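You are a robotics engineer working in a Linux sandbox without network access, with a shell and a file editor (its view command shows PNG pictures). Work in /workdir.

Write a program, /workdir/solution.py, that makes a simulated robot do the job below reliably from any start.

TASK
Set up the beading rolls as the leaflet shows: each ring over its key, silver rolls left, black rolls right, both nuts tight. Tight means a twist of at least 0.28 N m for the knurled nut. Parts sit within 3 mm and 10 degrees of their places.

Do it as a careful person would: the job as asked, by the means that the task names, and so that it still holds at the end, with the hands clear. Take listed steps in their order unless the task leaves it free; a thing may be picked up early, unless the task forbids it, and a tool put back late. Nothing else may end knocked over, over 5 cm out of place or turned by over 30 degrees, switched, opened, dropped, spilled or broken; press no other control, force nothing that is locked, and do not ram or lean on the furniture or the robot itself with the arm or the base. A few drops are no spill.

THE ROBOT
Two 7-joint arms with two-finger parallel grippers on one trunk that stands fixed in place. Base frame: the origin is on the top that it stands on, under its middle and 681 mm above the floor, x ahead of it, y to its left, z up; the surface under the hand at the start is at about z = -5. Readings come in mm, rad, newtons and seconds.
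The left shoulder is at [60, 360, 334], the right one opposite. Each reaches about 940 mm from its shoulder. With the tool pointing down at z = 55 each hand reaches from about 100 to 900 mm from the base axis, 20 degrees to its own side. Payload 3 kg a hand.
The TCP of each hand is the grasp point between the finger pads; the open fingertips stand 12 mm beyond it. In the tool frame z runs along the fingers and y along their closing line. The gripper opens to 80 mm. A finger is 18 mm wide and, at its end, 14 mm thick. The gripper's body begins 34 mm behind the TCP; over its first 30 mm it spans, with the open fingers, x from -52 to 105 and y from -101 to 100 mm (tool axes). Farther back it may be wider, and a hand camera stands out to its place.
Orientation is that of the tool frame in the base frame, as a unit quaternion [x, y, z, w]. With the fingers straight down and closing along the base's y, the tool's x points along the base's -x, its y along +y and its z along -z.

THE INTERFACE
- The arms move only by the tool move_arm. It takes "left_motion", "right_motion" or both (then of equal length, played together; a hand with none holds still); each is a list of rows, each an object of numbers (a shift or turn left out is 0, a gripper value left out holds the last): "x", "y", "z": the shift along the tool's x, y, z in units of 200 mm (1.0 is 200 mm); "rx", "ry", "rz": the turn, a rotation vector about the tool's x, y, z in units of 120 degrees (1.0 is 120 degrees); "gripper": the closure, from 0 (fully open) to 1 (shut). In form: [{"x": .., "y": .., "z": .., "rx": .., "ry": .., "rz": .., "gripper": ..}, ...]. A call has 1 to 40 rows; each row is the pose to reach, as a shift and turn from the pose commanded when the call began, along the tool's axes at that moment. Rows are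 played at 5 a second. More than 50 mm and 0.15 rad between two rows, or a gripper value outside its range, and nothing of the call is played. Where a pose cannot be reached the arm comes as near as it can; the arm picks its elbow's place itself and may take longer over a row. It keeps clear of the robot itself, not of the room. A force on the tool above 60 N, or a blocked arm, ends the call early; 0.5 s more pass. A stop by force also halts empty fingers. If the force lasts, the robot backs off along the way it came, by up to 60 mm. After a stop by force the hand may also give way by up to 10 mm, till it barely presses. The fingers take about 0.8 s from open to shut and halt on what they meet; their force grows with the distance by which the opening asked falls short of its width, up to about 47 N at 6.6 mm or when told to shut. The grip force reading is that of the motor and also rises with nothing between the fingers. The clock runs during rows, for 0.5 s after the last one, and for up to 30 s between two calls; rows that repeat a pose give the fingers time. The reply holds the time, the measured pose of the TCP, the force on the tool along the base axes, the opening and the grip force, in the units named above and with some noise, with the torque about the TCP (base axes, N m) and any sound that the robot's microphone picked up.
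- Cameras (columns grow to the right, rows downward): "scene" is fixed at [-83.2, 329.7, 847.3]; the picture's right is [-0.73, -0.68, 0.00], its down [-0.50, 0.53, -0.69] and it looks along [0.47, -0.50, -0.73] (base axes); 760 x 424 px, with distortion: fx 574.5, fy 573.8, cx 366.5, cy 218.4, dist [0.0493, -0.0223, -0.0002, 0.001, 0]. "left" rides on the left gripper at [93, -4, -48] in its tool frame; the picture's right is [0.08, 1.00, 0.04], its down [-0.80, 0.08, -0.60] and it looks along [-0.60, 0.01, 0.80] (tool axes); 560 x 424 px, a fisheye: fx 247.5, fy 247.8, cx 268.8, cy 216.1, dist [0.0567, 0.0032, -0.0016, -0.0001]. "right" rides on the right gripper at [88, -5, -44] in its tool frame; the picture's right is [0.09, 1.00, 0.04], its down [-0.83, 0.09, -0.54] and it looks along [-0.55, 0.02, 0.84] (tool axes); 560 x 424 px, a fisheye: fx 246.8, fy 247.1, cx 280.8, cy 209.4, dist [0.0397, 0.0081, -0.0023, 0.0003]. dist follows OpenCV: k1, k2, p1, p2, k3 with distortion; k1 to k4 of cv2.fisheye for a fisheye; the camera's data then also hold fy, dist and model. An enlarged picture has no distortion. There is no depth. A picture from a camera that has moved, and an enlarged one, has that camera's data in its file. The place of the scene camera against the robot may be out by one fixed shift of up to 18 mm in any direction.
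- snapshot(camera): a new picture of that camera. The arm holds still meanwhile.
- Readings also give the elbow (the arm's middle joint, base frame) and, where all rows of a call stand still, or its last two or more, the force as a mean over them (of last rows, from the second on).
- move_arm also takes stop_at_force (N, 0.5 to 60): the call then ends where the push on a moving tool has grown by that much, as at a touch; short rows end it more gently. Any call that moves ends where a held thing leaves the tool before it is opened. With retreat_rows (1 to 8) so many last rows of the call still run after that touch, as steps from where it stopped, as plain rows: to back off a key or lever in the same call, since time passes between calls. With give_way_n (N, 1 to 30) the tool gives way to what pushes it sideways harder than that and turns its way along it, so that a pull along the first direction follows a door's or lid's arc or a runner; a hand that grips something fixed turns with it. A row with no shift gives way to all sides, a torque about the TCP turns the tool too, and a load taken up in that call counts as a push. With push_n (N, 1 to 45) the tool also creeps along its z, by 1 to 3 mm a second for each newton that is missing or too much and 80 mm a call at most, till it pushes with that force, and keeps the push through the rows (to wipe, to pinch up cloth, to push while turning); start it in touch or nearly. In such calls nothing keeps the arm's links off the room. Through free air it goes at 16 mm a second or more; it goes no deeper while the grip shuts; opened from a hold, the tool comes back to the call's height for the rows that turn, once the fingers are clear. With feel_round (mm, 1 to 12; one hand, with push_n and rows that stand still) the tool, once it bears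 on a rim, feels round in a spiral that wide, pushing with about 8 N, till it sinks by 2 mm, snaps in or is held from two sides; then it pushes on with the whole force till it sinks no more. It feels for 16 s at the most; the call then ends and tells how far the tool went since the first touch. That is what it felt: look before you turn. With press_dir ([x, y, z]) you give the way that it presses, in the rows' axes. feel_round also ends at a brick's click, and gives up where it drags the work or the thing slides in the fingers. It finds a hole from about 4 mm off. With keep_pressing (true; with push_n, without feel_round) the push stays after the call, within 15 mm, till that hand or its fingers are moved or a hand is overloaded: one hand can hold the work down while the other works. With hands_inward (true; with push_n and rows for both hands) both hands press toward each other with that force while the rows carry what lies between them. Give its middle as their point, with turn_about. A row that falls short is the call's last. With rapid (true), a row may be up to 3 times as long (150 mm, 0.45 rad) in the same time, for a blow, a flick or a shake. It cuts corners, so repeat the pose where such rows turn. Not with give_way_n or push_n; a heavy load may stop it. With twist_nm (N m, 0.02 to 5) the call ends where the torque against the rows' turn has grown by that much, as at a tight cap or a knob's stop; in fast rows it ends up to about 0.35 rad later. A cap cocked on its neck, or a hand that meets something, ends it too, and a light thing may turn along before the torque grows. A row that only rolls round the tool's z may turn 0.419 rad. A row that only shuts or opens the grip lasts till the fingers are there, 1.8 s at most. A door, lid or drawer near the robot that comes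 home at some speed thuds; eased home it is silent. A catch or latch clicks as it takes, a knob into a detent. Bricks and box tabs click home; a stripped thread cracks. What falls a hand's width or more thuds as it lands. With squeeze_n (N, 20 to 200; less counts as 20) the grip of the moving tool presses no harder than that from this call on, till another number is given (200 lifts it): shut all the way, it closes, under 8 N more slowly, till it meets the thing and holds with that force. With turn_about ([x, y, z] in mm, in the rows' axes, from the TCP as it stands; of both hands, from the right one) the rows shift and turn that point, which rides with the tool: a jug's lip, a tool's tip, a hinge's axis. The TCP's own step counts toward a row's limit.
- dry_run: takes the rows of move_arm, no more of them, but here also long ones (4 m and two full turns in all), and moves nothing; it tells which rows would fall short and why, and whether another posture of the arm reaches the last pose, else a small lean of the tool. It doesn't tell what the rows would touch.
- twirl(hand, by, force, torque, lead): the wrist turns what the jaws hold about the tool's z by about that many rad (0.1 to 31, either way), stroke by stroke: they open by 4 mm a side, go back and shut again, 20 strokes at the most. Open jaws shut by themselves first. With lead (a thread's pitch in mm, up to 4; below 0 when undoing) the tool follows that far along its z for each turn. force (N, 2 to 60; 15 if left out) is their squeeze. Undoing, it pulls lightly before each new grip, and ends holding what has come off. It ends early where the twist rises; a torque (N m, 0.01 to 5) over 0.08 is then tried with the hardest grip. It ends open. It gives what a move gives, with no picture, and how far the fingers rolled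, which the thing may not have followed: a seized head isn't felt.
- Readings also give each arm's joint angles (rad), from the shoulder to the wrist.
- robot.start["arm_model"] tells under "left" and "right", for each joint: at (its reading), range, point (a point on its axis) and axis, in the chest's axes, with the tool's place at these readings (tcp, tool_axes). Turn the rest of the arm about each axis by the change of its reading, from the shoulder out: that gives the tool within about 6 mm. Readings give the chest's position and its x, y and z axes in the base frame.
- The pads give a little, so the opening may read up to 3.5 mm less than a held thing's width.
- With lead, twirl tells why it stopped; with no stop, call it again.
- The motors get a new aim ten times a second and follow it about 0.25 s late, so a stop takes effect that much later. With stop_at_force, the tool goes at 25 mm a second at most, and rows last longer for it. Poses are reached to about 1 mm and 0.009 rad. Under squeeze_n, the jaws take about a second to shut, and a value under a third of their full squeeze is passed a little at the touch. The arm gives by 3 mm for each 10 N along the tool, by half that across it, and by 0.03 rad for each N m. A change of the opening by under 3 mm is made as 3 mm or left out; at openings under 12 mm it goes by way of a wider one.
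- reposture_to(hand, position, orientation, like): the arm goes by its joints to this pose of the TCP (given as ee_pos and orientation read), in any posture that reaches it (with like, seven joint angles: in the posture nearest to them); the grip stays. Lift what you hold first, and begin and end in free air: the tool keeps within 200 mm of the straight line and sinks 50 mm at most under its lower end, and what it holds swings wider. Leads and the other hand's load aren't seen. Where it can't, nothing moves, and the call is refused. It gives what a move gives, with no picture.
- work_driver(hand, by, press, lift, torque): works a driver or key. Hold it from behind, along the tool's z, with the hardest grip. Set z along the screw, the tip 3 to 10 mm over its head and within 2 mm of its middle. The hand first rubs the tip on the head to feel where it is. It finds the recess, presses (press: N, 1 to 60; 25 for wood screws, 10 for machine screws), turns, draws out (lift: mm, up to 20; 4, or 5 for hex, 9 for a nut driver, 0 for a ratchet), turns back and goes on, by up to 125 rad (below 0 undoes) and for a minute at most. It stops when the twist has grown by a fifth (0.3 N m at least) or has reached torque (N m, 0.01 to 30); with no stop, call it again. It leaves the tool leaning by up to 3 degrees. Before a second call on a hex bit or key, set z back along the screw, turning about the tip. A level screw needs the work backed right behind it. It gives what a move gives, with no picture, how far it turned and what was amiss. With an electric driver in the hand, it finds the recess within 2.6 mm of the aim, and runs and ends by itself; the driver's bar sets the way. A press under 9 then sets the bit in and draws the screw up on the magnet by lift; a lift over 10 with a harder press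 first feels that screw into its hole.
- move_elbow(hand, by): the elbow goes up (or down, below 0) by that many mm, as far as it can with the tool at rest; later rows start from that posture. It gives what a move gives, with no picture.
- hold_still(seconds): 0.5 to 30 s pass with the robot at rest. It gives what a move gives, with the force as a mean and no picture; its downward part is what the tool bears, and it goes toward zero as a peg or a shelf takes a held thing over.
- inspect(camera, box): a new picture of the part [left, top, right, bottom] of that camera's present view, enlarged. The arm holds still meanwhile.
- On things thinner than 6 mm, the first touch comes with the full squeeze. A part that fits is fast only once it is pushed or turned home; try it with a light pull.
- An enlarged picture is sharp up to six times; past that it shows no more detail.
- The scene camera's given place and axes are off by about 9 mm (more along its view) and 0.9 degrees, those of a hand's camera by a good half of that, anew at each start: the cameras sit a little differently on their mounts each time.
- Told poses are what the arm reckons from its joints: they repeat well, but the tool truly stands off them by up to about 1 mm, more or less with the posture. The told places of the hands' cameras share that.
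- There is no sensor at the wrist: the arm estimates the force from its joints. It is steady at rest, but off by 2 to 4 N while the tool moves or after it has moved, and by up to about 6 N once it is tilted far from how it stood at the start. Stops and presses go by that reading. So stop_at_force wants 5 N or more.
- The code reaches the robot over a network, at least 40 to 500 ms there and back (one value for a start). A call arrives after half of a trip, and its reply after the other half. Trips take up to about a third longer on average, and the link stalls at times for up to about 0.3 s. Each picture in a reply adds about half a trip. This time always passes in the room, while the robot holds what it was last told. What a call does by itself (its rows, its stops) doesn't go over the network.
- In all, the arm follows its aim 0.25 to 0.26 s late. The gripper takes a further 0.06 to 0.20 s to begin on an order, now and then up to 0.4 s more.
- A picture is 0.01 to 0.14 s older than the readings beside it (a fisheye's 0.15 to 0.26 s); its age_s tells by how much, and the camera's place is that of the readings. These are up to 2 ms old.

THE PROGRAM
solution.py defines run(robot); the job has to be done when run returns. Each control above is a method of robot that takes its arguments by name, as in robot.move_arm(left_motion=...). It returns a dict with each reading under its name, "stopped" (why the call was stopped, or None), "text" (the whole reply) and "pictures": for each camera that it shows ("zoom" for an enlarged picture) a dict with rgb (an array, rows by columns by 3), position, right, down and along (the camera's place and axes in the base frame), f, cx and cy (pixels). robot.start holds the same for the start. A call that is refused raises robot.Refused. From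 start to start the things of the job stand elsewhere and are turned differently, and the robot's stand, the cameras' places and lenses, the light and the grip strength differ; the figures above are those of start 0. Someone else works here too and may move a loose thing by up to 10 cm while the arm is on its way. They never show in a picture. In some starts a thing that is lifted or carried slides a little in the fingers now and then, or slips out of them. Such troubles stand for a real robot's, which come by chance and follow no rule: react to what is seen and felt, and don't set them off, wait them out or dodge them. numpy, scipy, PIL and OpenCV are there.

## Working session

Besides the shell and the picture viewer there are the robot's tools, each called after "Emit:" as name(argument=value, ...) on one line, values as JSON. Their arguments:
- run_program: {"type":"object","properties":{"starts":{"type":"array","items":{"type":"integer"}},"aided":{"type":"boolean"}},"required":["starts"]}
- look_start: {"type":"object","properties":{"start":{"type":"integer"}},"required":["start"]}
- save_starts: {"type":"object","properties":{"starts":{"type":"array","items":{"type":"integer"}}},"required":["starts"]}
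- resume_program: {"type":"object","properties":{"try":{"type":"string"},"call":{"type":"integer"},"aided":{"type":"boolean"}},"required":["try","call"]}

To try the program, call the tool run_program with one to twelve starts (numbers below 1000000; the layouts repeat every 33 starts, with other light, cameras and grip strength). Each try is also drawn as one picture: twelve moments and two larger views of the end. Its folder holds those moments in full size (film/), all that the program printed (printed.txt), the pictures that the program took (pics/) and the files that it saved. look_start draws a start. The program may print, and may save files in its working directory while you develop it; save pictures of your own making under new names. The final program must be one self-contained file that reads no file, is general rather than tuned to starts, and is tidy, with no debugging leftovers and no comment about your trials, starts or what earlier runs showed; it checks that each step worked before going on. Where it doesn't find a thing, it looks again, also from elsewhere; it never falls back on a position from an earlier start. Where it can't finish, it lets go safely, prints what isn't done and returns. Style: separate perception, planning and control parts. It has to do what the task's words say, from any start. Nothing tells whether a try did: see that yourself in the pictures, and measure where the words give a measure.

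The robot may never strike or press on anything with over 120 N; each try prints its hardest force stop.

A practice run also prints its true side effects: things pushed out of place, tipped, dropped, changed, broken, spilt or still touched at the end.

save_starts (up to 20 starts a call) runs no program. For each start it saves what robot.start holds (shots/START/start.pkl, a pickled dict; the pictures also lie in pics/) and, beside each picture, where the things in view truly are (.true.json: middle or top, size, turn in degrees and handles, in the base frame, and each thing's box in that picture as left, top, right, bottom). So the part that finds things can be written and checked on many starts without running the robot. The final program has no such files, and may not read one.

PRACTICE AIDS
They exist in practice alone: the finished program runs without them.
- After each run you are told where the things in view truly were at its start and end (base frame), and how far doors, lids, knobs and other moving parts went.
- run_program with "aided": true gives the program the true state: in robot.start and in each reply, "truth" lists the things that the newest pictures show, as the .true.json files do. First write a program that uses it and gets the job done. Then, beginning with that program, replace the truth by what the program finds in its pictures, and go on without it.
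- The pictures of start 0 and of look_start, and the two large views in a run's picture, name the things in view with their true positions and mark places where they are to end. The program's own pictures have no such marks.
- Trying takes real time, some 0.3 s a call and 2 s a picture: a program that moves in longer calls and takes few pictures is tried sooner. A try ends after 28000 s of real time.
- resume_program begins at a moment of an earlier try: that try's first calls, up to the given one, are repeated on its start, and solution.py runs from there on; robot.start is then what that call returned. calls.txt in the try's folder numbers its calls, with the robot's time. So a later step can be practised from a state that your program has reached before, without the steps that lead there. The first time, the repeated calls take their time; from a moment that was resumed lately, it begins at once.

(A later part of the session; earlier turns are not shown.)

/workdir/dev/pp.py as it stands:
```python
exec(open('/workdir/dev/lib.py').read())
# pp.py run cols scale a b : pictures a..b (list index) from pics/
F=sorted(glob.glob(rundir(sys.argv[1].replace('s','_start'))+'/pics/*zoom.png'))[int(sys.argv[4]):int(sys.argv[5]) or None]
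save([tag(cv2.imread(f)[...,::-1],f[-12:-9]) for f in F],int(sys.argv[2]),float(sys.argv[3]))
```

View /workdir/view/m.png

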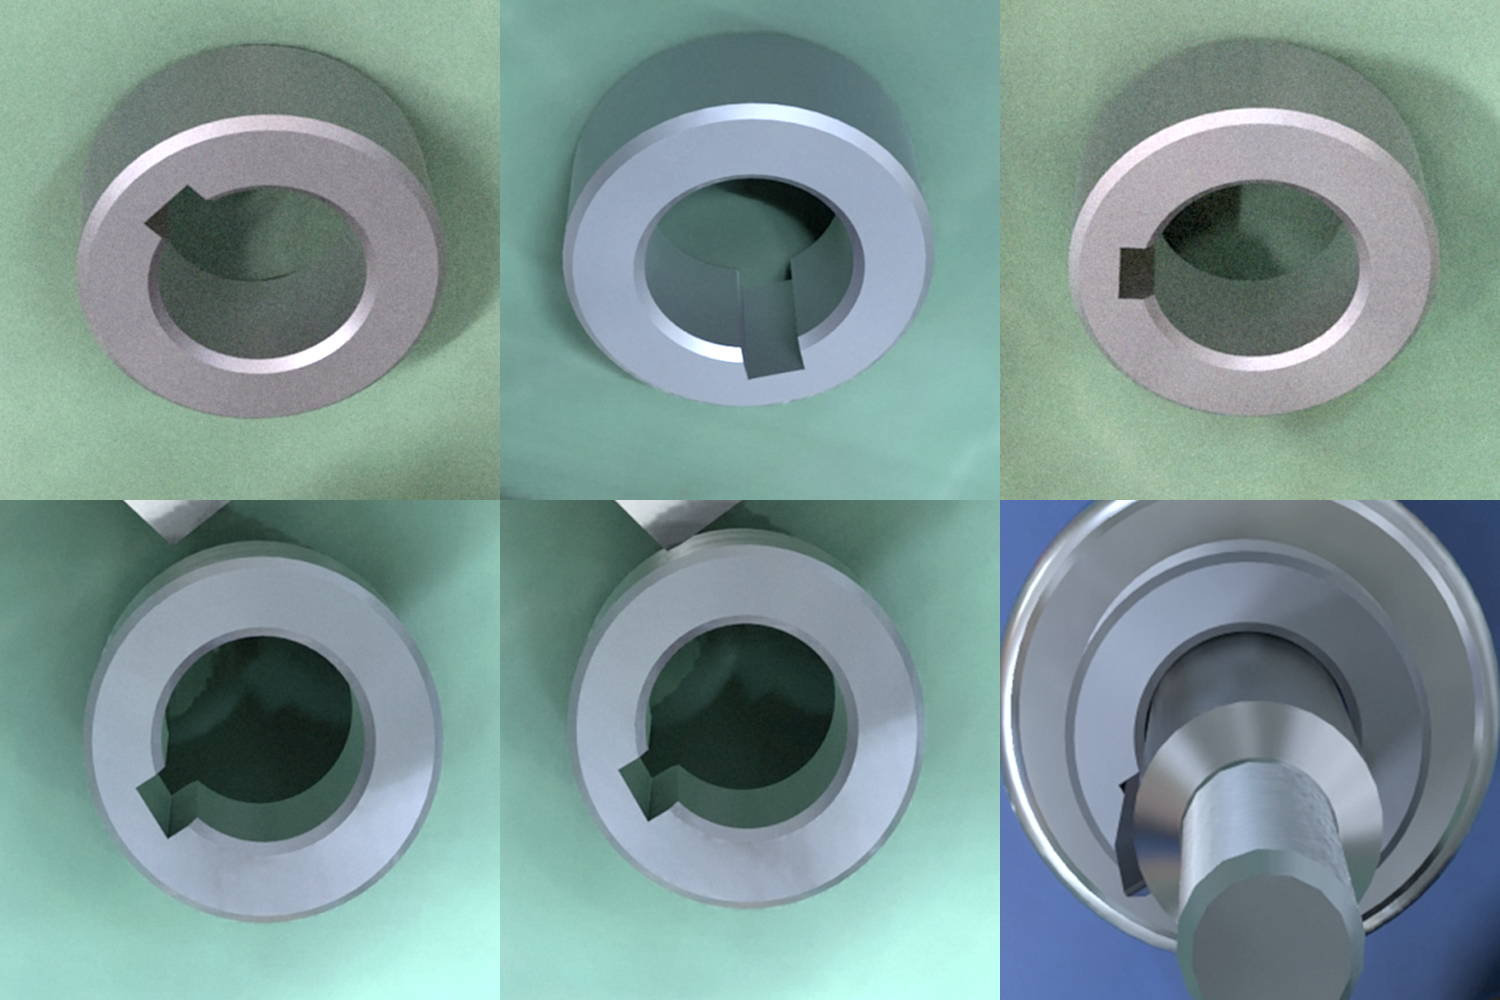

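Emit:
run_program(starts=[224,225,226,227,228,229,230,231])

```text
start 224: the program ran to its end; ended at 1220 s after 473 calls; force stops 1, the hardest at 60 N; side effects: none; picture: runs/051_start224/film.png
truly, at the start (base frame, mm): long spacer middle [268.0, 271.0, 6.0], turned -165.0 degrees; triple ridged roll middle [198.0, -219.0, 6.0], turned -116.0 degrees; short spacer middle [464.0, 8.0, 1.0], turned 17.0 degrees; twin ridged roll middle [279.0, -204.0, 8.0], turned -137.0 degrees; brass bush middle [454.0, 393.0, 1.0], turned 134.0 degrees; long spacer middle [166.0, 149.0, 6.0], turned 33.0 degrees; triple grooved roll middle [144.0, 73.0, 6.0], turned 143.0 degrees; short spacer middle [160.0, -29.0, 1.0], turned 72.0 degrees; twin grooved roll middle [303.0, 132.0, 8.0], turned -58.0 degrees; brass bush middle [185.0, -127.0, 1.0], turned 163.0 degrees; steady bridge middle [360.0, -424.0, 1.0], turned -101.0 degrees; rim guide middle [587.0, 318.0, 8.0], turned 111.0 degrees; knurled nut middle [423.0, -138.0, 2.0], turned -10.0 degrees; knurled nut middle [382.0, -252.0, 2.0], turned 108.0 degrees; plastic cup middle [436.0, 247.0, 46.0], turned -147.0 degrees; leaflet middle [634.0, -93.0, 137.0], turned -95.0 degrees
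truly, at the end (base frame, mm): long spacer middle [334.0, -15.0, 28.0], turned -90.0 degrees; triple ridged roll middle [334.0, -15.0, 54.0], turned -90.0 degrees; short spacer middle [334.0, -15.0, 75.0], turned -92.0 degrees; twin ridged roll middle [334.0, -15.0, 97.0], turned -91.0 degrees; brass bush middle [333.0, -90.0, 120.0], turned -91.0 degrees; triple grooved roll middle [333.0, -90.0, 54.0], turned -91.0 degrees; twin grooved roll middle [334.0, -90.0, 97.0], turned -89.0 degrees; brass bush middle [334.0, -15.0, 120.0], turned -91.0 degrees; steady bridge middle [335.0, -52.0, 136.0], turned 89.0 degrees; rim guide middle [276.0, -52.0, 30.0], turned -91.0 degrees; knurled nut middle [334.0, -90.0, 153.0], turned -18.0 degrees; knurled nut middle [335.0, -15.0, 153.0], turned 45.0 degrees
The right long spacer needs another try: it is not where it was seen.
The right knurled nut needs another try: the part slipped out of the fingers.
The roll set is assembled.

start 225: the program ran to its end; ended at 1241 s after 552 calls; force stops 0; side effects: none; picture: runs/051_start225/film.png
truly, at the start (base frame, mm): long spacer middle [638.0, 229.0, 13.0], turned 126.0 degrees; triple ridged roll middle [454.0, -259.0, 13.0], turned 62.0 degrees; short spacer middle [558.0, 239.0, 8.0], turned -148.0 degrees; twin ridged roll middle [316.0, 108.0, 15.0], turned 13.0 degrees; brass bush middle [238.0, -243.0, 8.0], turned 164.0 degrees; long spacer middle [556.0, -6.0, 13.0], turned 30.0 degrees; triple grooved roll middle [482.0, 17.0, 13.0], turned -161.0 degrees; short spacer middle [544.0, -312.0, 8.0], turned 148.0 degrees; twin grooved roll middle [244.0, -78.0, 15.0], turned -61.0 degrees; brass bush middle [490.0, -200.0,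 8.0], turned 3.0 degrees; steady bridge middle [414.0, -420.0, 8.0], turned 99.0 degrees; rim guide middle [437.0, 332.0, 15.0], turned 57.0 degrees; knurled nut middle [497.0, -445.0, 9.0], turned -88.0 degrees; knurled nut middle [188.0, 254.0, 9.0], turned -74.0 degrees; leaflet middle [715.0, -64.0, 137.0], turned -86.0 degrees
truly, at the end (base frame, mm): long spacer middle [386.0, -117.0, 37.0], turned 90.0 degrees; triple ridged roll middle [387.0, -43.0, 66.0], turned -89.0 degrees; short spacer middle [387.0, -43.0, 89.0], turned -90.0 degrees; twin ridged roll middle [387.0, -44.0, 114.0], turned -91.0 degrees; brass bush middle [387.0, -44.0, 139.0], turned -91.0 degrees; long spacer middle [387.0, -44.0, 37.0], turned -91.0 degrees; triple grooved roll middle [386.0, -117.0, 66.0], turned -90.0 degrees; short spacer middle [386.0, -118.0, 89.0], turned -91.0 degrees; twin grooved roll middle [385.0, -118.0, 114.0], turned -92.0 degrees; brass bush middle [386.0, -118.0, 139.0], turned -91.0 degrees; steady bridge middle [386.0, -80.0, 157.0], turned -91.0 degrees; rim guide middle [329.0, -79.0, 39.0], turned 89.0 degrees; knurled nut middle [387.0, -43.0, 175.0], turned -46.0 degrees; knurled nut middle [386.0, -117.0, 175.0], turned -141.0 degrees
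The left long spacer needs another try: the part slipped out of the fingers.
The left long spacer needs another try: it does not come to stand upright.
The left long spacer needs another try: it is not where it was seen.
The right long spacer needs another try: the part slipped out of the fingers.
The right triple grooved roll needs another try: it does not stand as it seemed.
The left short spacer needs another try: the part slipped out of the fingers.
The left twin ridged roll needs another try: the part slipped out of the fingers.
The roll set is assembled.

start 226: the program ran to its end; ended at 1221 s after 507 calls; force stops 0; side effects: none; picture: runs/051_start226/film.png
truly, at the start (base frame, mm): long spacer middle [405.0, -223.0, 7.0], turned -93.0 degrees; triple ridged roll middle [235.0, -393.0, 7.0], turned 93.0 degrees; short spacer middle [374.0, -71.0, 3.0], turned -34.0 degrees; twin ridged roll middle [378.0, 114.0, 9.0], turned 92.0 degrees; brass bush middle [147.0, -14.0, 3.0], turned 57.0 degrees; long spacer middle [427.0, 278.0, 7.0], turned 9.0 degrees; triple grooved roll middle [358.0, 25.0, 7.0], turned -92.0 degrees; short spacer middle [251.0, -128.0, 3.0], turned -71.0 degrees; twin grooved roll middle [331.0, 208.0, 9.0], turned -123.0 degrees; brass bush middle [272.0, -217.0, 3.0], turned -5.0 degrees; steady bridge middle [132.0, -206.0, 3.0], turned 156.0 degrees; knurled nut middle [222.0, 222.0, 4.0], turned 16.0 degrees; knurled nut middle [479.0, -311.0, 4.0], turned 15.0 degrees; leaflet middle [561.0, 11.0, 129.0], turned -89.0 degrees; plastic cup middle [484.0, -470.0, 44.0], turned 158.0 degrees; deionised water jug middle [572.0, 393.0, 126.0], turned 20.0 degrees
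truly, at the end (base frame, mm): long spacer middle [276.0, 36.0, 27.0], turned -92.0 degrees; triple ridged roll middle [276.0, 36.0, 50.0], turned -89.0 degrees; short spacer middle [276.0, 36.0, 68.0], turned -89.0 degrees; twin ridged roll middle [276.0, 36.0, 89.0], turned -90.0 degrees; brass bush middle [276.0, -32.0, 109.0], turned -95.0 degrees; long spacer middle [276.0, -32.0, 27.0], turned -90.0 degrees; triple grooved roll middle [276.0, -32.0, 50.0], turned -90.0 degrees; short spacer middle [276.0, -32.0, 68.0], turned -91.0 degrees; twin grooved roll middle [276.0, -32.0, 89.0], turned -92.0 degrees; brass bush middle [276.0, 36.0, 109.0], turned -90.0 degrees; steady bridge middle [276.0, 2.0, 123.0], turned -90.0 degrees; rim guide middle [223.0, 2.0, 28.0], turned 90.0 degrees; knurled nut middle [276.0, -32.0, 138.0], turned -89.0 degrees; knurled nut middle [276.0, 36.0, 138.0], turned -56.0 degrees
The left long spacer needs another try: it does not stand as it seemed.
The left triple ridged roll needs another try: it does not stand as it seemed.
The left twin ridged roll needs another try: the fingers did not get it.
The rim guide needs another try: it does not come to stand upright.
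The roll set is assembled.

start 227: the program ran to its end; ended at 1230 s after 549 calls; force stops 0; side effects: none; picture: runs/051_start227/film.png
truly, at the start (base frame, mm): long spacer middle [473.0, 333.0, 2.0], turned 41.0 degrees; short spacer middle [409.0, -195.0, -2.0], turned -64.0 degrees; twin ridged roll middle [394.0, -136.0, 4.0], turned -117.0 degrees; brass bush middle [225.0, 416.0, -2.0], turned 170.0 degrees; long spacer middle [142.0, -80.0, 2.0], turned -130.0 degrees; triple grooved roll middle [541.0, 243.0, 2.0], turned 58.0 degrees; short spacer middle [273.0, -308.0, -2.0], turned 102.0 degrees; twin grooved roll middle [252.0, -133.0, 4.0], turned -108.0 degrees; brass bush middle [218.0, 235.0, -2.0], turned -21.0 degrees; steady bridge middle [468.0, -336.0, -2.0], turned 57.0 degrees; rim guide middle [394.0, 14.0, 4.0], turned 91.0 degrees; knurled nut middle [331.0, 253.0, -1.0], turned -174.0 degrees; knurled nut middle [211.0, -209.0, -1.0], turned -89.0 degrees; leaflet middle [578.0, -52.0, 117.0], turned -88.0 degrees; cup lid middle [458.0, 504.0, 3.0], turned 141.0 degrees; cup lid middle [291.0, 531.0, 3.0], turned 44.0 degrees
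truly, at the end (base frame, mm): long spacer middle [293.0, 36.0, 23.0], turned -89.0 degrees; triple ridged roll middle [292.0, 36.0, 46.0], turned -90.0 degrees; short spacer middle [292.0, -35.0, 66.0], turned -89.0 degrees; twin ridged roll middle [293.0, 36.0, 87.0], turned -90.0 degrees; brass bush middle [292.0, -35.0, 108.0], turned -90.0 degrees; long spacer middle [292.0, -35.0, 23.0], turned -87.0 degrees; triple grooved roll middle [292.0, -35.0, 46.0], turned -89.0 degrees; short spacer middle [293.0, 36.0, 66.0], turned -92.0 degrees; twin grooved roll middle [292.0, -35.0, 87.0], turned -90.0 degrees; brass bush middle [293.0, 36.0, 108.0], turned -91.0 degrees; steady bridge middle [293.0, 0.0, 123.0], turned 90.0 degrees; rim guide middle [238.0, 0.0, 24.0], turned 90.0 degrees; knurled nut middle [293.0, 36.0, 138.0], turned 65.0 degrees; knurled nut middle [292.0, -35.0, 138.0], turned -129.0 degrees
The right knurled nut needs another try: the part slipped out of the fingers.
The right knurled nut needs another try: the fingers did not get it.
The right knurled nut needs another try: the part slipped out of the fingers.
The rim guide needs another try: the fingers did not get it.
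The rim guide needs another try: the fingers did not get it.
The rim guide needs another try: it is not where it was seen.
The roll set is assembled.

start 228: the program ran to its end; ended at 1401 s after 609 calls; force stops 0; side effects: none; picture: runs/051_start228/film.png
truly, at the start (base frame, mm): long spacer middle [476.0, 420.0, 12.0], turned -62.0 degrees; triple ridged roll middle [457.0, 340.0, 12.0], turned 46.0 degrees; short spacer middle [281.0, -362.0, 7.0], turned -171.0 degrees; twin ridged roll middle [199.0, 214.0, 14.0], turned -66.0 degrees; brass bush middle [388.0, -117.0, 7.0], turned 149.0 degrees; long spacer middle [218.0, 92.0, 12.0], turned -105.0 degrees; triple grooved roll middle [397.0, 229.0, 12.0], turned -121.0 degrees; short spacer middle [547.0, -272.0, 7.0], turned -61.0 degrees; twin grooved roll middle [143.0, -123.0, 14.0], turned 135.0 degrees; brass bush middle [292.0, -191.0, 7.0], turned 108.0 degrees; steady bridge middle [440.0, -217.0, 7.0], turned -170.0 degrees; rim guide middle [272.0, 418.0, 14.0], turned -2.0 degrees; knurled nut middle [448.0, 94.0, 8.0], turned 19.0 degrees; knurled nut middle [79.0, -197.0, 8.0], turned 26.0 degrees; leaflet middle [639.0, 79.0, 146.0], turned -98.0 degrees; cup lid middle [369.0, 556.0, 13.0], turned 87.0 degrees
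truly, at the end (base frame, mm): long spacer middle [337.0, 77.0, 35.0], turned -88.0 degrees; triple ridged roll middle [337.0, 77.0, 62.0], turned -92.0 degrees; twin ridged roll middle [337.0, 77.0, 107.0], turned -91.0 degrees; brass bush middle [336.0, -1.0, 131.0], turned -91.0 degrees; long spacer middle [336.0, 0.0, 35.0], turned -89.0 degrees; triple grooved roll middle [336.0, -1.0, 62.0], turned -91.0 degrees; short spacer middle [337.0, 77.0, 83.0], turned -92.0 degrees; twin grooved roll middle [335.0, 0.0, 107.0], turned -91.0 degrees; brass bush middle [337.0, 76.0, 131.0], turned -92.0 degrees; steady bridge middle [337.0, 37.0, 147.0], turned 89.0 degrees; rim guide middle [277.0, 39.0, 37.0], turned -91.0 degrees; knurled nut middle [337.0, 77.0, 165.0], turned -53.0 degrees; knurled nut middle [336.0, 0.0, 165.0], turned 33.0 degrees
The right twin grooved roll needs another try: the part slipped out of the fingers.
The left brass bush needs another try: the part slipped out of the fingers.
The right knurled nut needs another try: the part slipped out of the fingers.
The right knurled nut needs another try: the part slipped out of the fingers.
The right knurled nut needs another try: it is not where it was seen.
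The right knurled nut needs another try: it does not come to stand upright.
The right knurled nut needs another try: it does not come to stand upright.
The roll set is assembled.

start 229: the program ran to its end; ended at 1092 s after 469 calls; force stops 0; side effects: none; picture: runs/051_start229/film.png
truly, at the start (base frame, mm): long spacer middle [218.0, 221.0, 4.0], turned -18.0 degrees; triple ridged roll middle [447.0, -107.0, 4.0], turned 143.0 degrees; short spacer middle [305.0, 56.0, -1.0], turned -113.0 degrees; twin ridged roll middle [219.0, 36.0, 6.0], turned -10.0 degrees; brass bush middle [539.0, -420.0, -1.0], turned 54.0 degrees; long spacer middle [532.0, -528.0, 4.0], turned -102.0 degrees; triple grooved roll middle [351.0, 288.0, 4.0], turned 37.0 degrees; short spacer middle [412.0, -50.0, -1.0], turned -176.0 degrees; twin grooved roll middle [266.0, -303.0, 6.0], turned 43.0 degrees; brass bush middle [383.0, -300.0, -1.0], turned 10.0 degrees; steady bridge middle [312.0, -496.0, -1.0], turned 17.0 degrees; rim guide middle [347.0, 176.0, 6.0], turned -64.0 degrees; knurled nut middle [481.0, -241.0, 0.0], turned -165.0 degrees; knurled nut middle [419.0, -429.0, 0.0], turned 175.0 degrees; deionised water jug middle [540.0, 291.0, 130.0], turned -126.0 degrees; leaflet middle [611.0, -156.0, 127.0], turned -86.0 degrees
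truly, at the end (base frame, mm): long spacer middle [336.0, -198.0, 27.0], turned -84.0 degrees; triple ridged roll middle [328.0, -122.0, 54.0], turned -83.0 degrees; short spacer middle [328.0, -122.0, 76.0], turned -85.0 degrees; twin ridged roll middle [328.0, -122.0, 100.0], turned -85.0 degrees; brass bush middle [335.0, -198.0, 124.0], turned -85.0 degrees; long spacer middle [328.0, -122.0, 27.0], turned -85.0 degrees; triple grooved roll middle [335.0, -198.0, 54.0], turned -83.0 degrees; short spacer middle [335.0, -197.0, 76.0], turned -84.0 degrees; twin grooved roll middle [335.0, -197.0, 100.0], turned -85.0 degrees; brass bush middle [328.0, -122.0, 124.0], turned -85.0 degrees; steady bridge middle [331.0, -159.0, 140.0], turned 95.0 degrees; rim guide middle [273.0, -166.0, 29.0], turned 96.0 degrees; knurled nut middle [336.0, -198.0, 158.0], turned -161.0 degrees; knurled nut middle [328.0, -122.0, 158.0], turned 91.0 degrees
The left long spacer needs another try: it does not stand as it seemed.
The right triple grooved roll needs another try: it does not stand as it seemed.
The right triple grooved roll needs another try: it is not where it was seen.
The roll set is assembled.

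start 230: the program ran to its end; ended at 1447 s after 496 calls; force stops 0; side effects: none; picture: runs/051_start230/film.png
truly, at the start (base frame, mm): long spacer middle [403.0, 24.0, 3.0], turned -64.0 degrees; triple ridged roll middle [463.0, 99.0, 3.0], turned -7.0 degrees; short spacer middle [77.0, -235.0, -1.0], turned 63.0 degrees; twin ridged roll middle [170.0, -626.0, 5.0], turned 157.0 degrees; brass bush middle [374.0, -397.0, -1.0], turned -59.0 degrees; long spacer middle [360.0, -318.0, 3.0], turned -47.0 degrees; triple grooved roll middle [178.0, -230.0, 3.0], turned 45.0 degrees; short spacer middle [266.0, -540.0, -1.0], turned 163.0 degrees; twin grooved roll middle [227.0, -351.0, 5.0], turned 143.0 degrees; brass bush middle [387.0, -70.0, -1.0], turned 50.0 degrees; steady bridge middle [400.0, -550.0, -1.0], turned 103.0 degrees; rim guide middle [248.0, 120.0, 5.0], turned 114.0 degrees; knurled nut middle [266.0, -15.0, 0.0], turned -160.0 degrees; knurled nut middle [109.0, 64.0, 0.0], turned 71.0 degrees; spray bottle middle [599.0, 141.0, 121.0], turned -116.0 degrees; leaflet middle [544.0, -237.0, 109.0], turned -95.0 degrees
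truly, at the end (base frame, mm): long spacer middle [289.0, -180.0, 24.0], turned -96.0 degrees; triple ridged roll middle [288.0, -180.0, 49.0], turned -94.0 degrees; twin ridged roll middle [288.0, -180.0, 91.0], turned -95.0 degrees; brass bush middle [283.0, -250.0, 113.0], turned -95.0 degrees; long spacer middle [282.0, -250.0, 24.0], turned -95.0 degrees; triple grooved roll middle [282.0, -250.0, 49.0], turned -97.0 degrees; short spacer middle [288.0, -180.0, 69.0], turned -95.0 degrees; twin grooved roll middle [282.0, -250.0, 91.0], turned -96.0 degrees; brass bush middle [288.0, -180.0, 113.0], turned -95.0 degrees; steady bridge middle [286.0, -215.0, 128.0], turned -95.0 degrees; rim guide middle [232.0, -211.0, 26.0], turned -95.0 degrees; knurled nut middle [288.0, -180.0, 144.0], turned 169.0 degrees; knurled nut middle [282.0, -250.0, 144.0], turned -102.0 degrees
The left short spacer needs another try: it does not stand as it seemed.
The left twin ridged roll needs another try: it does not stand as it seemed.
The left twin ridged roll needs another try: the fingers did not get it.
The roll set is assembled.

start 231: the program ran to its end; ended at 1148 s after 500 calls; force stops 0; side effects: none; picture: runs/051_start231/film.png
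truly, at the start (base frame, mm): long spacer middle [451.0, 178.0, 7.0], turned 20.0 degrees; triple ridged roll middle [467.0, -402.0, 7.0], turned -20.0 degrees; short spacer middle [415.0, -321.0, 3.0], turned 150.0 degrees; twin ridged roll middle [305.0, -292.0, 9.0], turned 5.0 degrees; brass bush middle [281.0, -412.0, 3.0], turned 80.0 degrees; long spacer middle [164.0, -108.0, 7.0], turned 125.0 degrees; triple grooved roll middle [492.0, 98.0, 7.0], turned 103.0 degrees; twin grooved roll middle [384.0, 83.0, 9.0], turned -33.0 degrees; brass bush middle [424.0, -47.0, 3.0], turned -140.0 degrees; steady bridge middle [347.0, -574.0, 3.0], turned 25.0 degrees; rim guide middle [436.0, 255.0, 9.0], turned -34.0 degrees; knurled nut middle [241.0, -163.0, 4.0], turned -114.0 degrees; knurled nut middle [189.0, -378.0, 4.0], turned 69.0 degrees; spray bottle middle [643.0, 244.0, 123.0], turned -114.0 degrees; leaflet middle [638.0, -113.0, 117.0], turned -85.0 degrees; cup lid middle [358.0, 342.0, 9.0], turned 115.0 degrees
truly, at the end (base frame, mm): long spacer middle [330.0, -91.0, 27.0], turned -85.0 degrees; triple ridged roll middle [330.0, -91.0, 51.0], turned -84.0 degrees; short spacer middle [330.0, -90.0, 70.0], turned -86.0 degrees; twin ridged roll middle [330.0, -90.0, 90.0], turned -86.0 degrees; brass bush middle [334.0, -162.0, 111.0], turned -87.0 degrees; triple grooved roll middle [334.0, -162.0, 51.0], turned -86.0 degrees; twin grooved roll middle [334.0, -162.0, 90.0], turned -85.0 degrees; brass bush middle [330.0, -91.0, 111.0], turned -86.0 degrees; steady bridge middle [332.0, -125.0, 126.0], turned 92.0 degrees; rim guide middle [277.0, -129.0, 29.0], turned -87.0 degrees; knurled nut middle [330.0, -91.0, 141.0], turned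 -70.0 degrees; knurled nut middle [334.0, -162.0, 141.0], turned -178.0 degrees
The right twin grooved roll needs another try: it has turned in the fingers.
The right brass bush needs another try: the part slipped out of the fingers.
The right knurled nut needs another try: it has turned in the fingers.
The right knurled nut needs another try: it has turned in the fingers.
The roll set is assembled.
```

```bash
cd /workdir; cmp solution.py dev/final_c.py && cmp solution.py runs/051_start231/solution.py && echo same; ls runs/051_start224/film; ls runs/051_start225/pics/*zoom.png | xargs -n1 basename | cut -c1-3 | tr '\n' ' '; python3 dev/pp.py 051s225 6 0.33 22 46; cp view/m.png view/m225.png; python3 dev/pp.py 051s224 6 0.33 -18 0; cp view/m.png view/m224.png; grep -n twirl runs/051_start224/calls.txt; tail -n 130 runs/051_start224/calls.txt | awk '{printf "%s:%s:%s ",$1,$2,substr($4,1,4)}'
```

```text
same
00_0s.png
01_38s.png
02_60s.png
03_104s.png
04_160s.png
05_235s.png
06_295s.png
07_413s.png
08_526s.png
09_841s.png
10_1061s.png
11_1220s.png
007 011 015 019 023 026 030 033 037 040 044 049 053 056 060 065 069 074 079 084 092 097 101 106 111 121 133 141 149 153 157 182 187 191 198 207 215 224 238 243 251 258 267 276 283 292 297 305 312 317 326 331 339 346 354 362 369 374 388 396 403 407 411 420 427 435 443 450 458 463 470 477 487 494 501 506 514 521 526 534 550 555 563 579 588 593 597 604 365:365 699.5 s twirl
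366:366 768.8 s twirl
367:367 840.9 s twirl
408:408 992.2 s twirl
409:409 1060.5 s twirl
410:410 1111.2 s twirl
344:579.0:move 345:580.1:hold 346:580.1:insp 347:581.8:dry_ 348:584.2:move 349:586.4:repo 350:586.5:dry_ 351:593.3:move 352:594.4:move 353:595.5:hold 354:595.6:insp 355:600.2:move 356:601.9:move 357:603.4:move 358:603.9:dry_ 359:607.3:move 360:608.4:hold 361:608.4:insp 362:610.0:move 363:612.0:move 364:629.0:move 365:699.5:twir 366:768.8:twir 367:840.9:twir 368:842.1:move 369:843.8:move 370:846.2:move 371:849.3:move 372:851.2:move 373:852.4:move 374:853.5:hold 375:853.6:insp 376:854.6:dry_ 377:856.9:move 378:859.8:repo 379:860.0:dry_ 380:864.9:move 381:866.1:move 382:867.2:hold 383:867.3:insp 384:870.9:move 385:872.6:move 386:874.0:move 387:875.6:move 388:875.9:dry_ 389:878.5:move 390:879.5:hold 391:879.6:insp 392:880.9:dry_ 393:883.7:move 394:884.9:move 395:885.9:hold 396:886.0:insp 397:889.8:move 398:891.2:move 399:892.8:move 400:893.3:dry_ 401:897.5:move 402:898.6:hold 403:898.7:insp 404:900.3:move 405:902.4:move 406:919.6:move 407:921.2:move 408:992.2:twir 409:1060.5:twir 410:1111.2:twir 411:1112.8:move 412:1114.5:move 413:1115.8:move 414:1120.3:move 415:1122.4:move 416:1124.8:move 417:1126.4:move 418:1128.1:move 419:1129.3:move 420:1130.9:move 421:1132.3:move 422:1135.2:move 423:1136.4:move 424:1138.0:move 425:1139.9:move 426:1143.4:move 427:1145.1:move 428:1146.3:move 429:1147.4:hold 430:1147.5:insp 431:1148.1:dry_ 432:1150.7:move 433:1152.8:repo 434:1153.0:dry_ 435:1157.8:move 436:1159.0:move 437:1160.1:hold 438:1160.2:insp 439:1163.8:move 440:1165.2:move 441:1166.8:move 442:1168.3:dry_ 443:1170.1:move 444:1171.2:hold 445:1171.3:insp 446:1175.1:move 447:1176.3:move 448:1177.9:move 449:1178.2:dry_ 450:1183.6:move 451:1184.6:move 452:1185.7:hold 453:1185.8:insp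 454:1189.6:move 455:1190.8:move 456:1192.4:move 457:1193.5:hold 458:1193.6:insp 459:1194.2:dry_ 460:1202.0:move 461:1203.8:move 462:1204.8:hold 463:1204.9:insp 464:1207.2:move 465:1208.6:move 466:1210.2:move 467:1211.6:move 468:1213.4:move 469:1214.5:hold 470:1214.5:insp 471:1214.9:dry_ 472:1218.0:move 473:1219.8:repo 
```

View /workdir/view/m225.png

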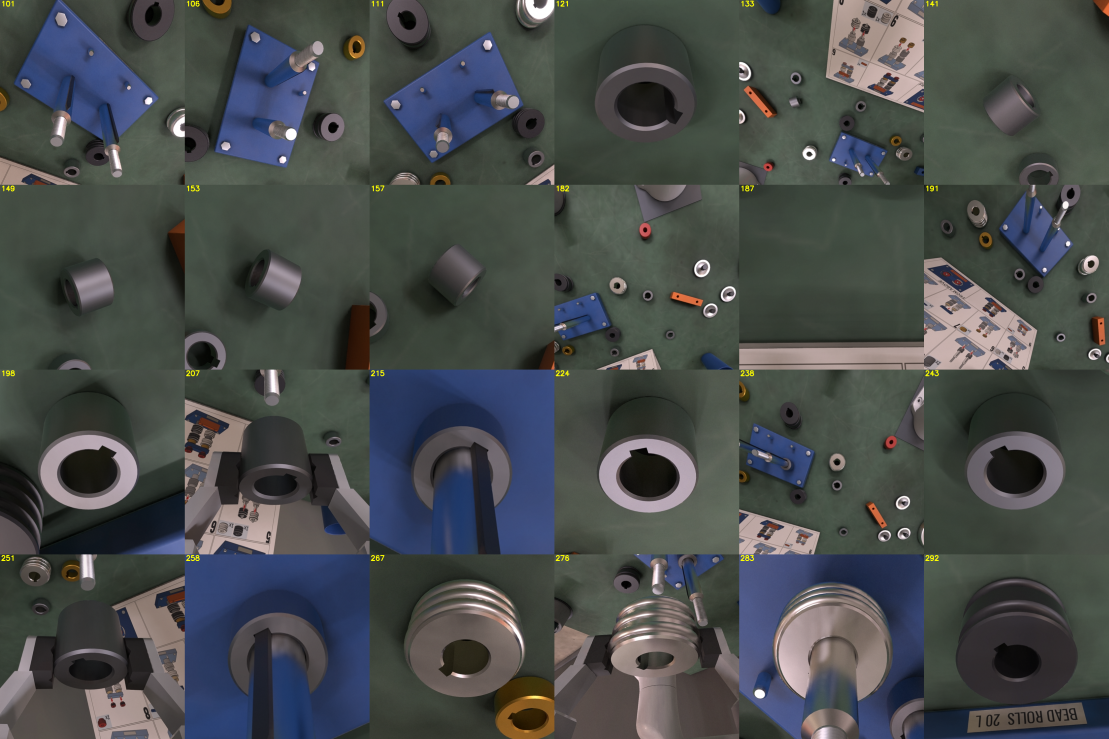

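View /workdir/view/m224.png

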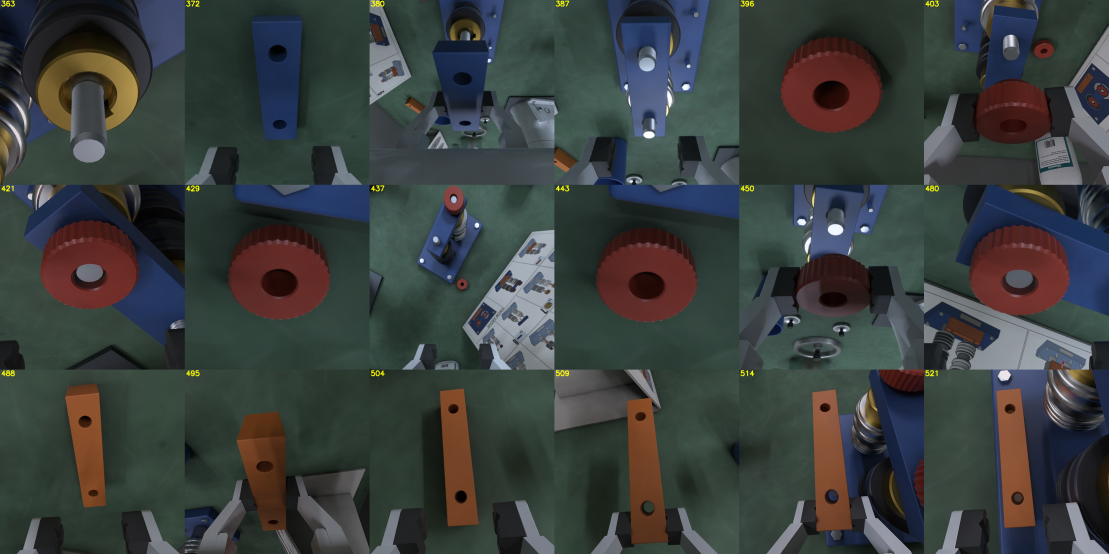

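```bash
cd /workdir && cat > solution.py <<'E'
def run(robot):
    r=robot.start
    print(r.get('stopped'))
    for h in ('left','right'):
        print(h,r[h+'_ee_pos'],r[h+'_ft_force'],r[h+'_wrist_torque'],r[h+'_gripper_width'])
    print(r.get('heard'))
E
```

```text
(no output)
```

Emit:
resume_program(try="051_start224", call=410)

```text
start 224: the program ran to its end; ended at 1111 s after 0 calls; force stops 1, the hardest at 60 N; side effects: br nut0 is still touched; picture: runs/052_start224/film.png
truly, at the start (base frame, mm): long spacer middle [268.0, 271.0, 6.0], turned -165.0 degrees; triple ridged roll middle [198.0, -219.0, 6.0], turned -116.0 degrees; short spacer middle [464.0, 8.0, 1.0], turned 17.0 degrees; twin ridged roll middle [279.0, -204.0, 8.0], turned -137.0 degrees; brass bush middle [454.0, 393.0, 1.0], turned 134.0 degrees; long spacer middle [166.0, 149.0, 6.0], turned 33.0 degrees; triple grooved roll middle [144.0, 73.0, 6.0], turned 143.0 degrees; short spacer middle [160.0, -29.0, 1.0], turned 72.0 degrees; twin grooved roll middle [303.0, 132.0, 8.0], turned -58.0 degrees; brass bush middle [185.0, -127.0, 1.0], turned 163.0 degrees; steady bridge middle [360.0, -424.0, 1.0], turned -101.0 degrees; rim guide middle [587.0, 318.0, 8.0], turned 111.0 degrees; knurled nut middle [423.0, -138.0, 2.0], turned -10.0 degrees; knurled nut middle [382.0, -252.0, 2.0], turned 108.0 degrees; plastic cup middle [436.0, 247.0, 46.0], turned -147.0 degrees; leaflet middle [634.0, -93.0, 137.0], turned -95.0 degrees
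truly, at the end (base frame, mm): long spacer middle [334.0, -15.0, 28.0], turned -90.0 degrees; triple ridged roll middle [334.0, -15.0, 54.0], turned -90.0 degrees; short spacer middle [334.0, -15.0, 75.0], turned -91.0 degrees; twin ridged roll middle [334.0, -15.0, 97.0], turned -91.0 degrees; brass bush middle [334.0, -90.0, 120.0], turned -91.0 degrees; triple grooved roll middle [333.0, -90.0, 54.0], turned -91.0 degrees; twin grooved roll middle [334.0, -90.0, 97.0], turned -89.0 degrees; brass bush middle [334.0, -15.0, 120.0], turned -91.0 degrees; steady bridge middle [335.0, -52.0, 136.0], turned 89.0 degrees; rim guide middle [587.0, 318.0, 8.0], turned 111.0 degrees; knurled nut middle [334.0, -90.0, 153.0], turned 72.0 degrees; knurled nut middle [335.0, -15.0, 153.0], turned 45.0 degrees; leaflet middle [634.0, -93.0, 137.0], turned -95.0 degrees; plastic cup middle [436.0, 247.0, 46.0], turned -147.0 degrees
the force on the tool passed its limit at 60 N (the readings are from after the stop); the commanded pose is now the measured one
left [396.0, 360.2, 768.9] [2.7, 2.1, 1.4] [-0.13, 0.14, -0.26] 44.6
right [333.5, -90.9, 157.4] [0.6, -5.7, 1.9] [0.61, 0.09, -0.02] 36.3
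None
```

Emit:
resume_program(try="051_start224", call=426)

```text
start 224: the program ran to its end; ended at 1143 s after 0 calls; force stops 1, the hardest at 60 N; side effects: br nut0 is still touched; picture: runs/053_start224/film.png
truly, at the start (base frame, mm): long spacer middle [268.0, 271.0, 6.0], turned -165.0 degrees; triple ridged roll middle [198.0, -219.0, 6.0], turned -116.0 degrees; short spacer middle [464.0, 8.0, 1.0], turned 17.0 degrees; twin ridged roll middle [279.0, -204.0, 8.0], turned -137.0 degrees; brass bush middle [454.0, 393.0, 1.0], turned 134.0 degrees; long spacer middle [166.0, 149.0, 6.0], turned 33.0 degrees; triple grooved roll middle [144.0, 73.0, 6.0], turned 143.0 degrees; short spacer middle [160.0, -29.0, 1.0], turned 72.0 degrees; twin grooved roll middle [303.0, 132.0, 8.0], turned -58.0 degrees; brass bush middle [185.0, -127.0, 1.0], turned 163.0 degrees; steady bridge middle [360.0, -424.0, 1.0], turned -101.0 degrees; rim guide middle [587.0, 318.0, 8.0], turned 111.0 degrees; knurled nut middle [423.0, -138.0, 2.0], turned -10.0 degrees; knurled nut middle [382.0, -252.0, 2.0], turned 108.0 degrees; plastic cup middle [436.0, 247.0, 46.0], turned -147.0 degrees; leaflet middle [634.0, -93.0, 137.0], turned -95.0 degrees
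truly, at the end (base frame, mm): long spacer middle [334.0, -15.0, 28.0], turned -90.0 degrees; triple ridged roll middle [334.0, -15.0, 54.0], turned -90.0 degrees; short spacer middle [334.0, -15.0, 75.0], turned -92.0 degrees; twin ridged roll middle [334.0, -15.0, 97.0], turned -91.0 degrees; brass bush middle [333.0, -90.0, 120.0], turned -91.0 degrees; triple grooved roll middle [333.0, -90.0, 54.0], turned -91.0 degrees; twin grooved roll middle [334.0, -90.0, 97.0], turned -89.0 degrees; brass bush middle [334.0, -15.0, 120.0], turned -91.0 degrees; steady bridge middle [335.0, -52.0, 136.0], turned 89.0 degrees; rim guide middle [587.0, 318.0, 8.0], turned 111.0 degrees; knurled nut middle [334.0, -90.0, 153.0], turned -18.0 degrees; knurled nut middle [335.0, -15.0, 153.0], turned 45.0 degrees; leaflet middle [634.0, -93.0, 137.0], turned -95.0 degrees; plastic cup middle [436.0, 247.0, 46.0], turned -147.0 degrees
stopped in row 10 (right hand): the torque grew by the amount asked; the commanded pose is now the measured one
left [396.0, 360.2, 768.9] [2.7, 2.0, 1.5] [-0.13, 0.15, -0.24] 44.6
right [333.7, -90.3, 158.3] [1.4, -1.6, 1.1] [0.05, 0.08, -0.12] 36.0
None
```

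```bash
cd /workdir && cp dev/final_c.py solution.py && cmp solution.py runs/051_start231/solution.py && echo restored
```

```text
restored
```

```bash
cd /workdir && python3 - <<'E'
import cv2,glob,numpy as np
ims=[]
for s in range(216,232):
    d=glob.glob(f'runs/05[01]_start{s}')[0]
    im=cv2.imread(sorted(glob.glob(d+'/film/*.png'))[-1])
    im=cv2.resize(im,(456,254),interpolation=cv2.INTER_AREA)
    cv2.putText(im,str(s),(4,18),0,.6,(0,255,255),2)
    ims.append(im)
cv2.imwrite('view/ends.png',np.vstack([np.hstack(ims[i:i+4]) for i in range(0,16,4)]))
E
python3 -m py_compile solution.py && python3 dev/unused.py; grep -nE "#dev|\blog\(|open\(|pickle|truth|imwrite|np\.(load|save)|TODO|start [0-9]|run [0-9]" solution.py; grep -nE "^(import|from) |print\(" solution.py; sed -n 1,22p solution.py
```

```text
unused [('run', 3049)]
undefined []
lines 3057 longest 130 over 120: 41
353:    return np.diff(np.log(np.asarray(rgb, np.float32) + 6), axis=-1)
460:        shade = cv2.GaussianBlur(np.log(view.rgb.astype(np.float32) + 12), (0, 0), blur)
934:        shade = np.log(view.sample(view.rgb, view.project(notches)).mean((1, 2)) + 12)
6:import itertools
7:from contextlib import suppress
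8:from dataclasses import dataclass, replace
10:import cv2
11:import numpy as np
12:from scipy import ndimage
13:from scipy.optimize import least_squares
14:from scipy.spatial.transform import Rotation
3021:                print(f"The {seat.name} needs another try: {reason}.")
3054:        print("The roll set is assembled.")
3056:        print("Not done:", ", ".join(seat.name for seat in job.open_seats), "-", trouble)
"""Sets up the beading roll set: keyed rings, bridge, nuts and rim guide, in the leaflet's order.

The file has five parts: geometry, perception, planning, control and the job itself.
Lengths are in mm, angles in rad and places in the base frame unless a name says otherwise.
"""
import itertools
from contextlib import suppress
from dataclasses import dataclass, replace

import cv2
import numpy as np
from scipy import ndimage
from scipy.optimize import least_squares
from scipy.spatial.transform import Rotation

HANDS = ("left", "right")
DEG = np.pi / 180
UP = np.array([0.0, 0.0, 1.0])


class Trouble(Exception):
    """A step did not work; the message says which and how."""
```

View /workdir/view/ends.png

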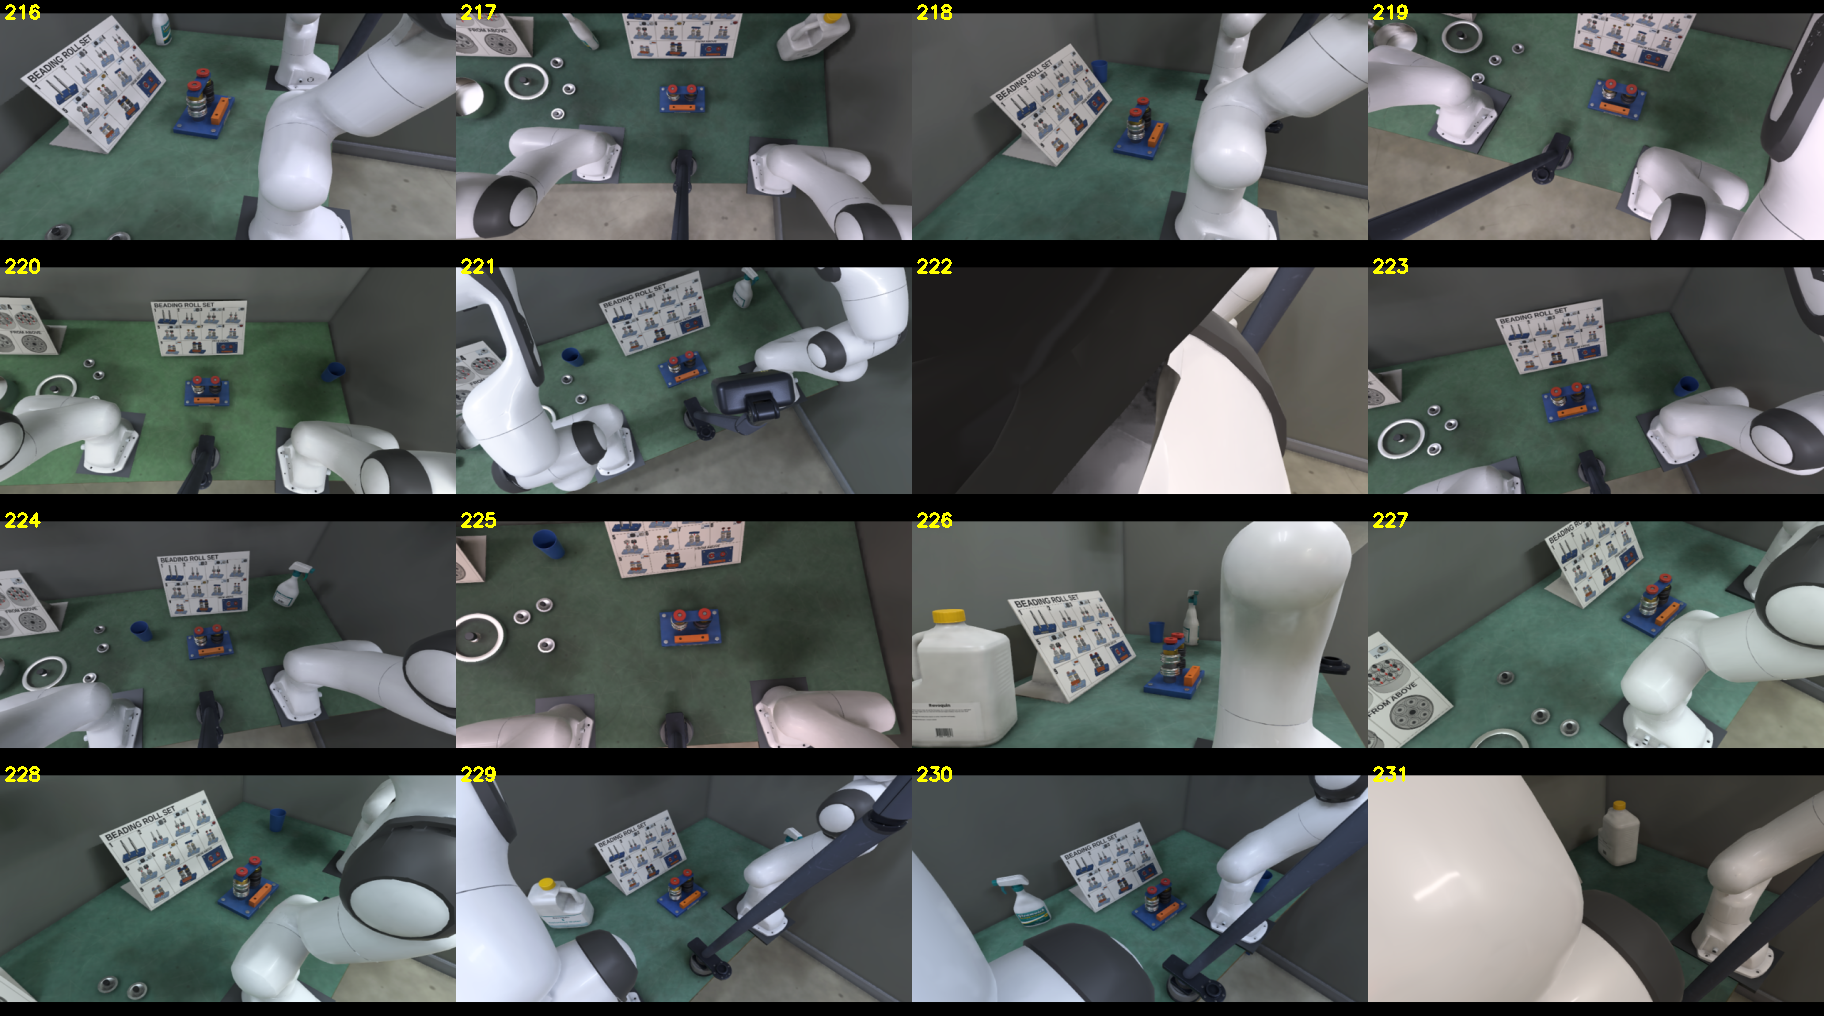

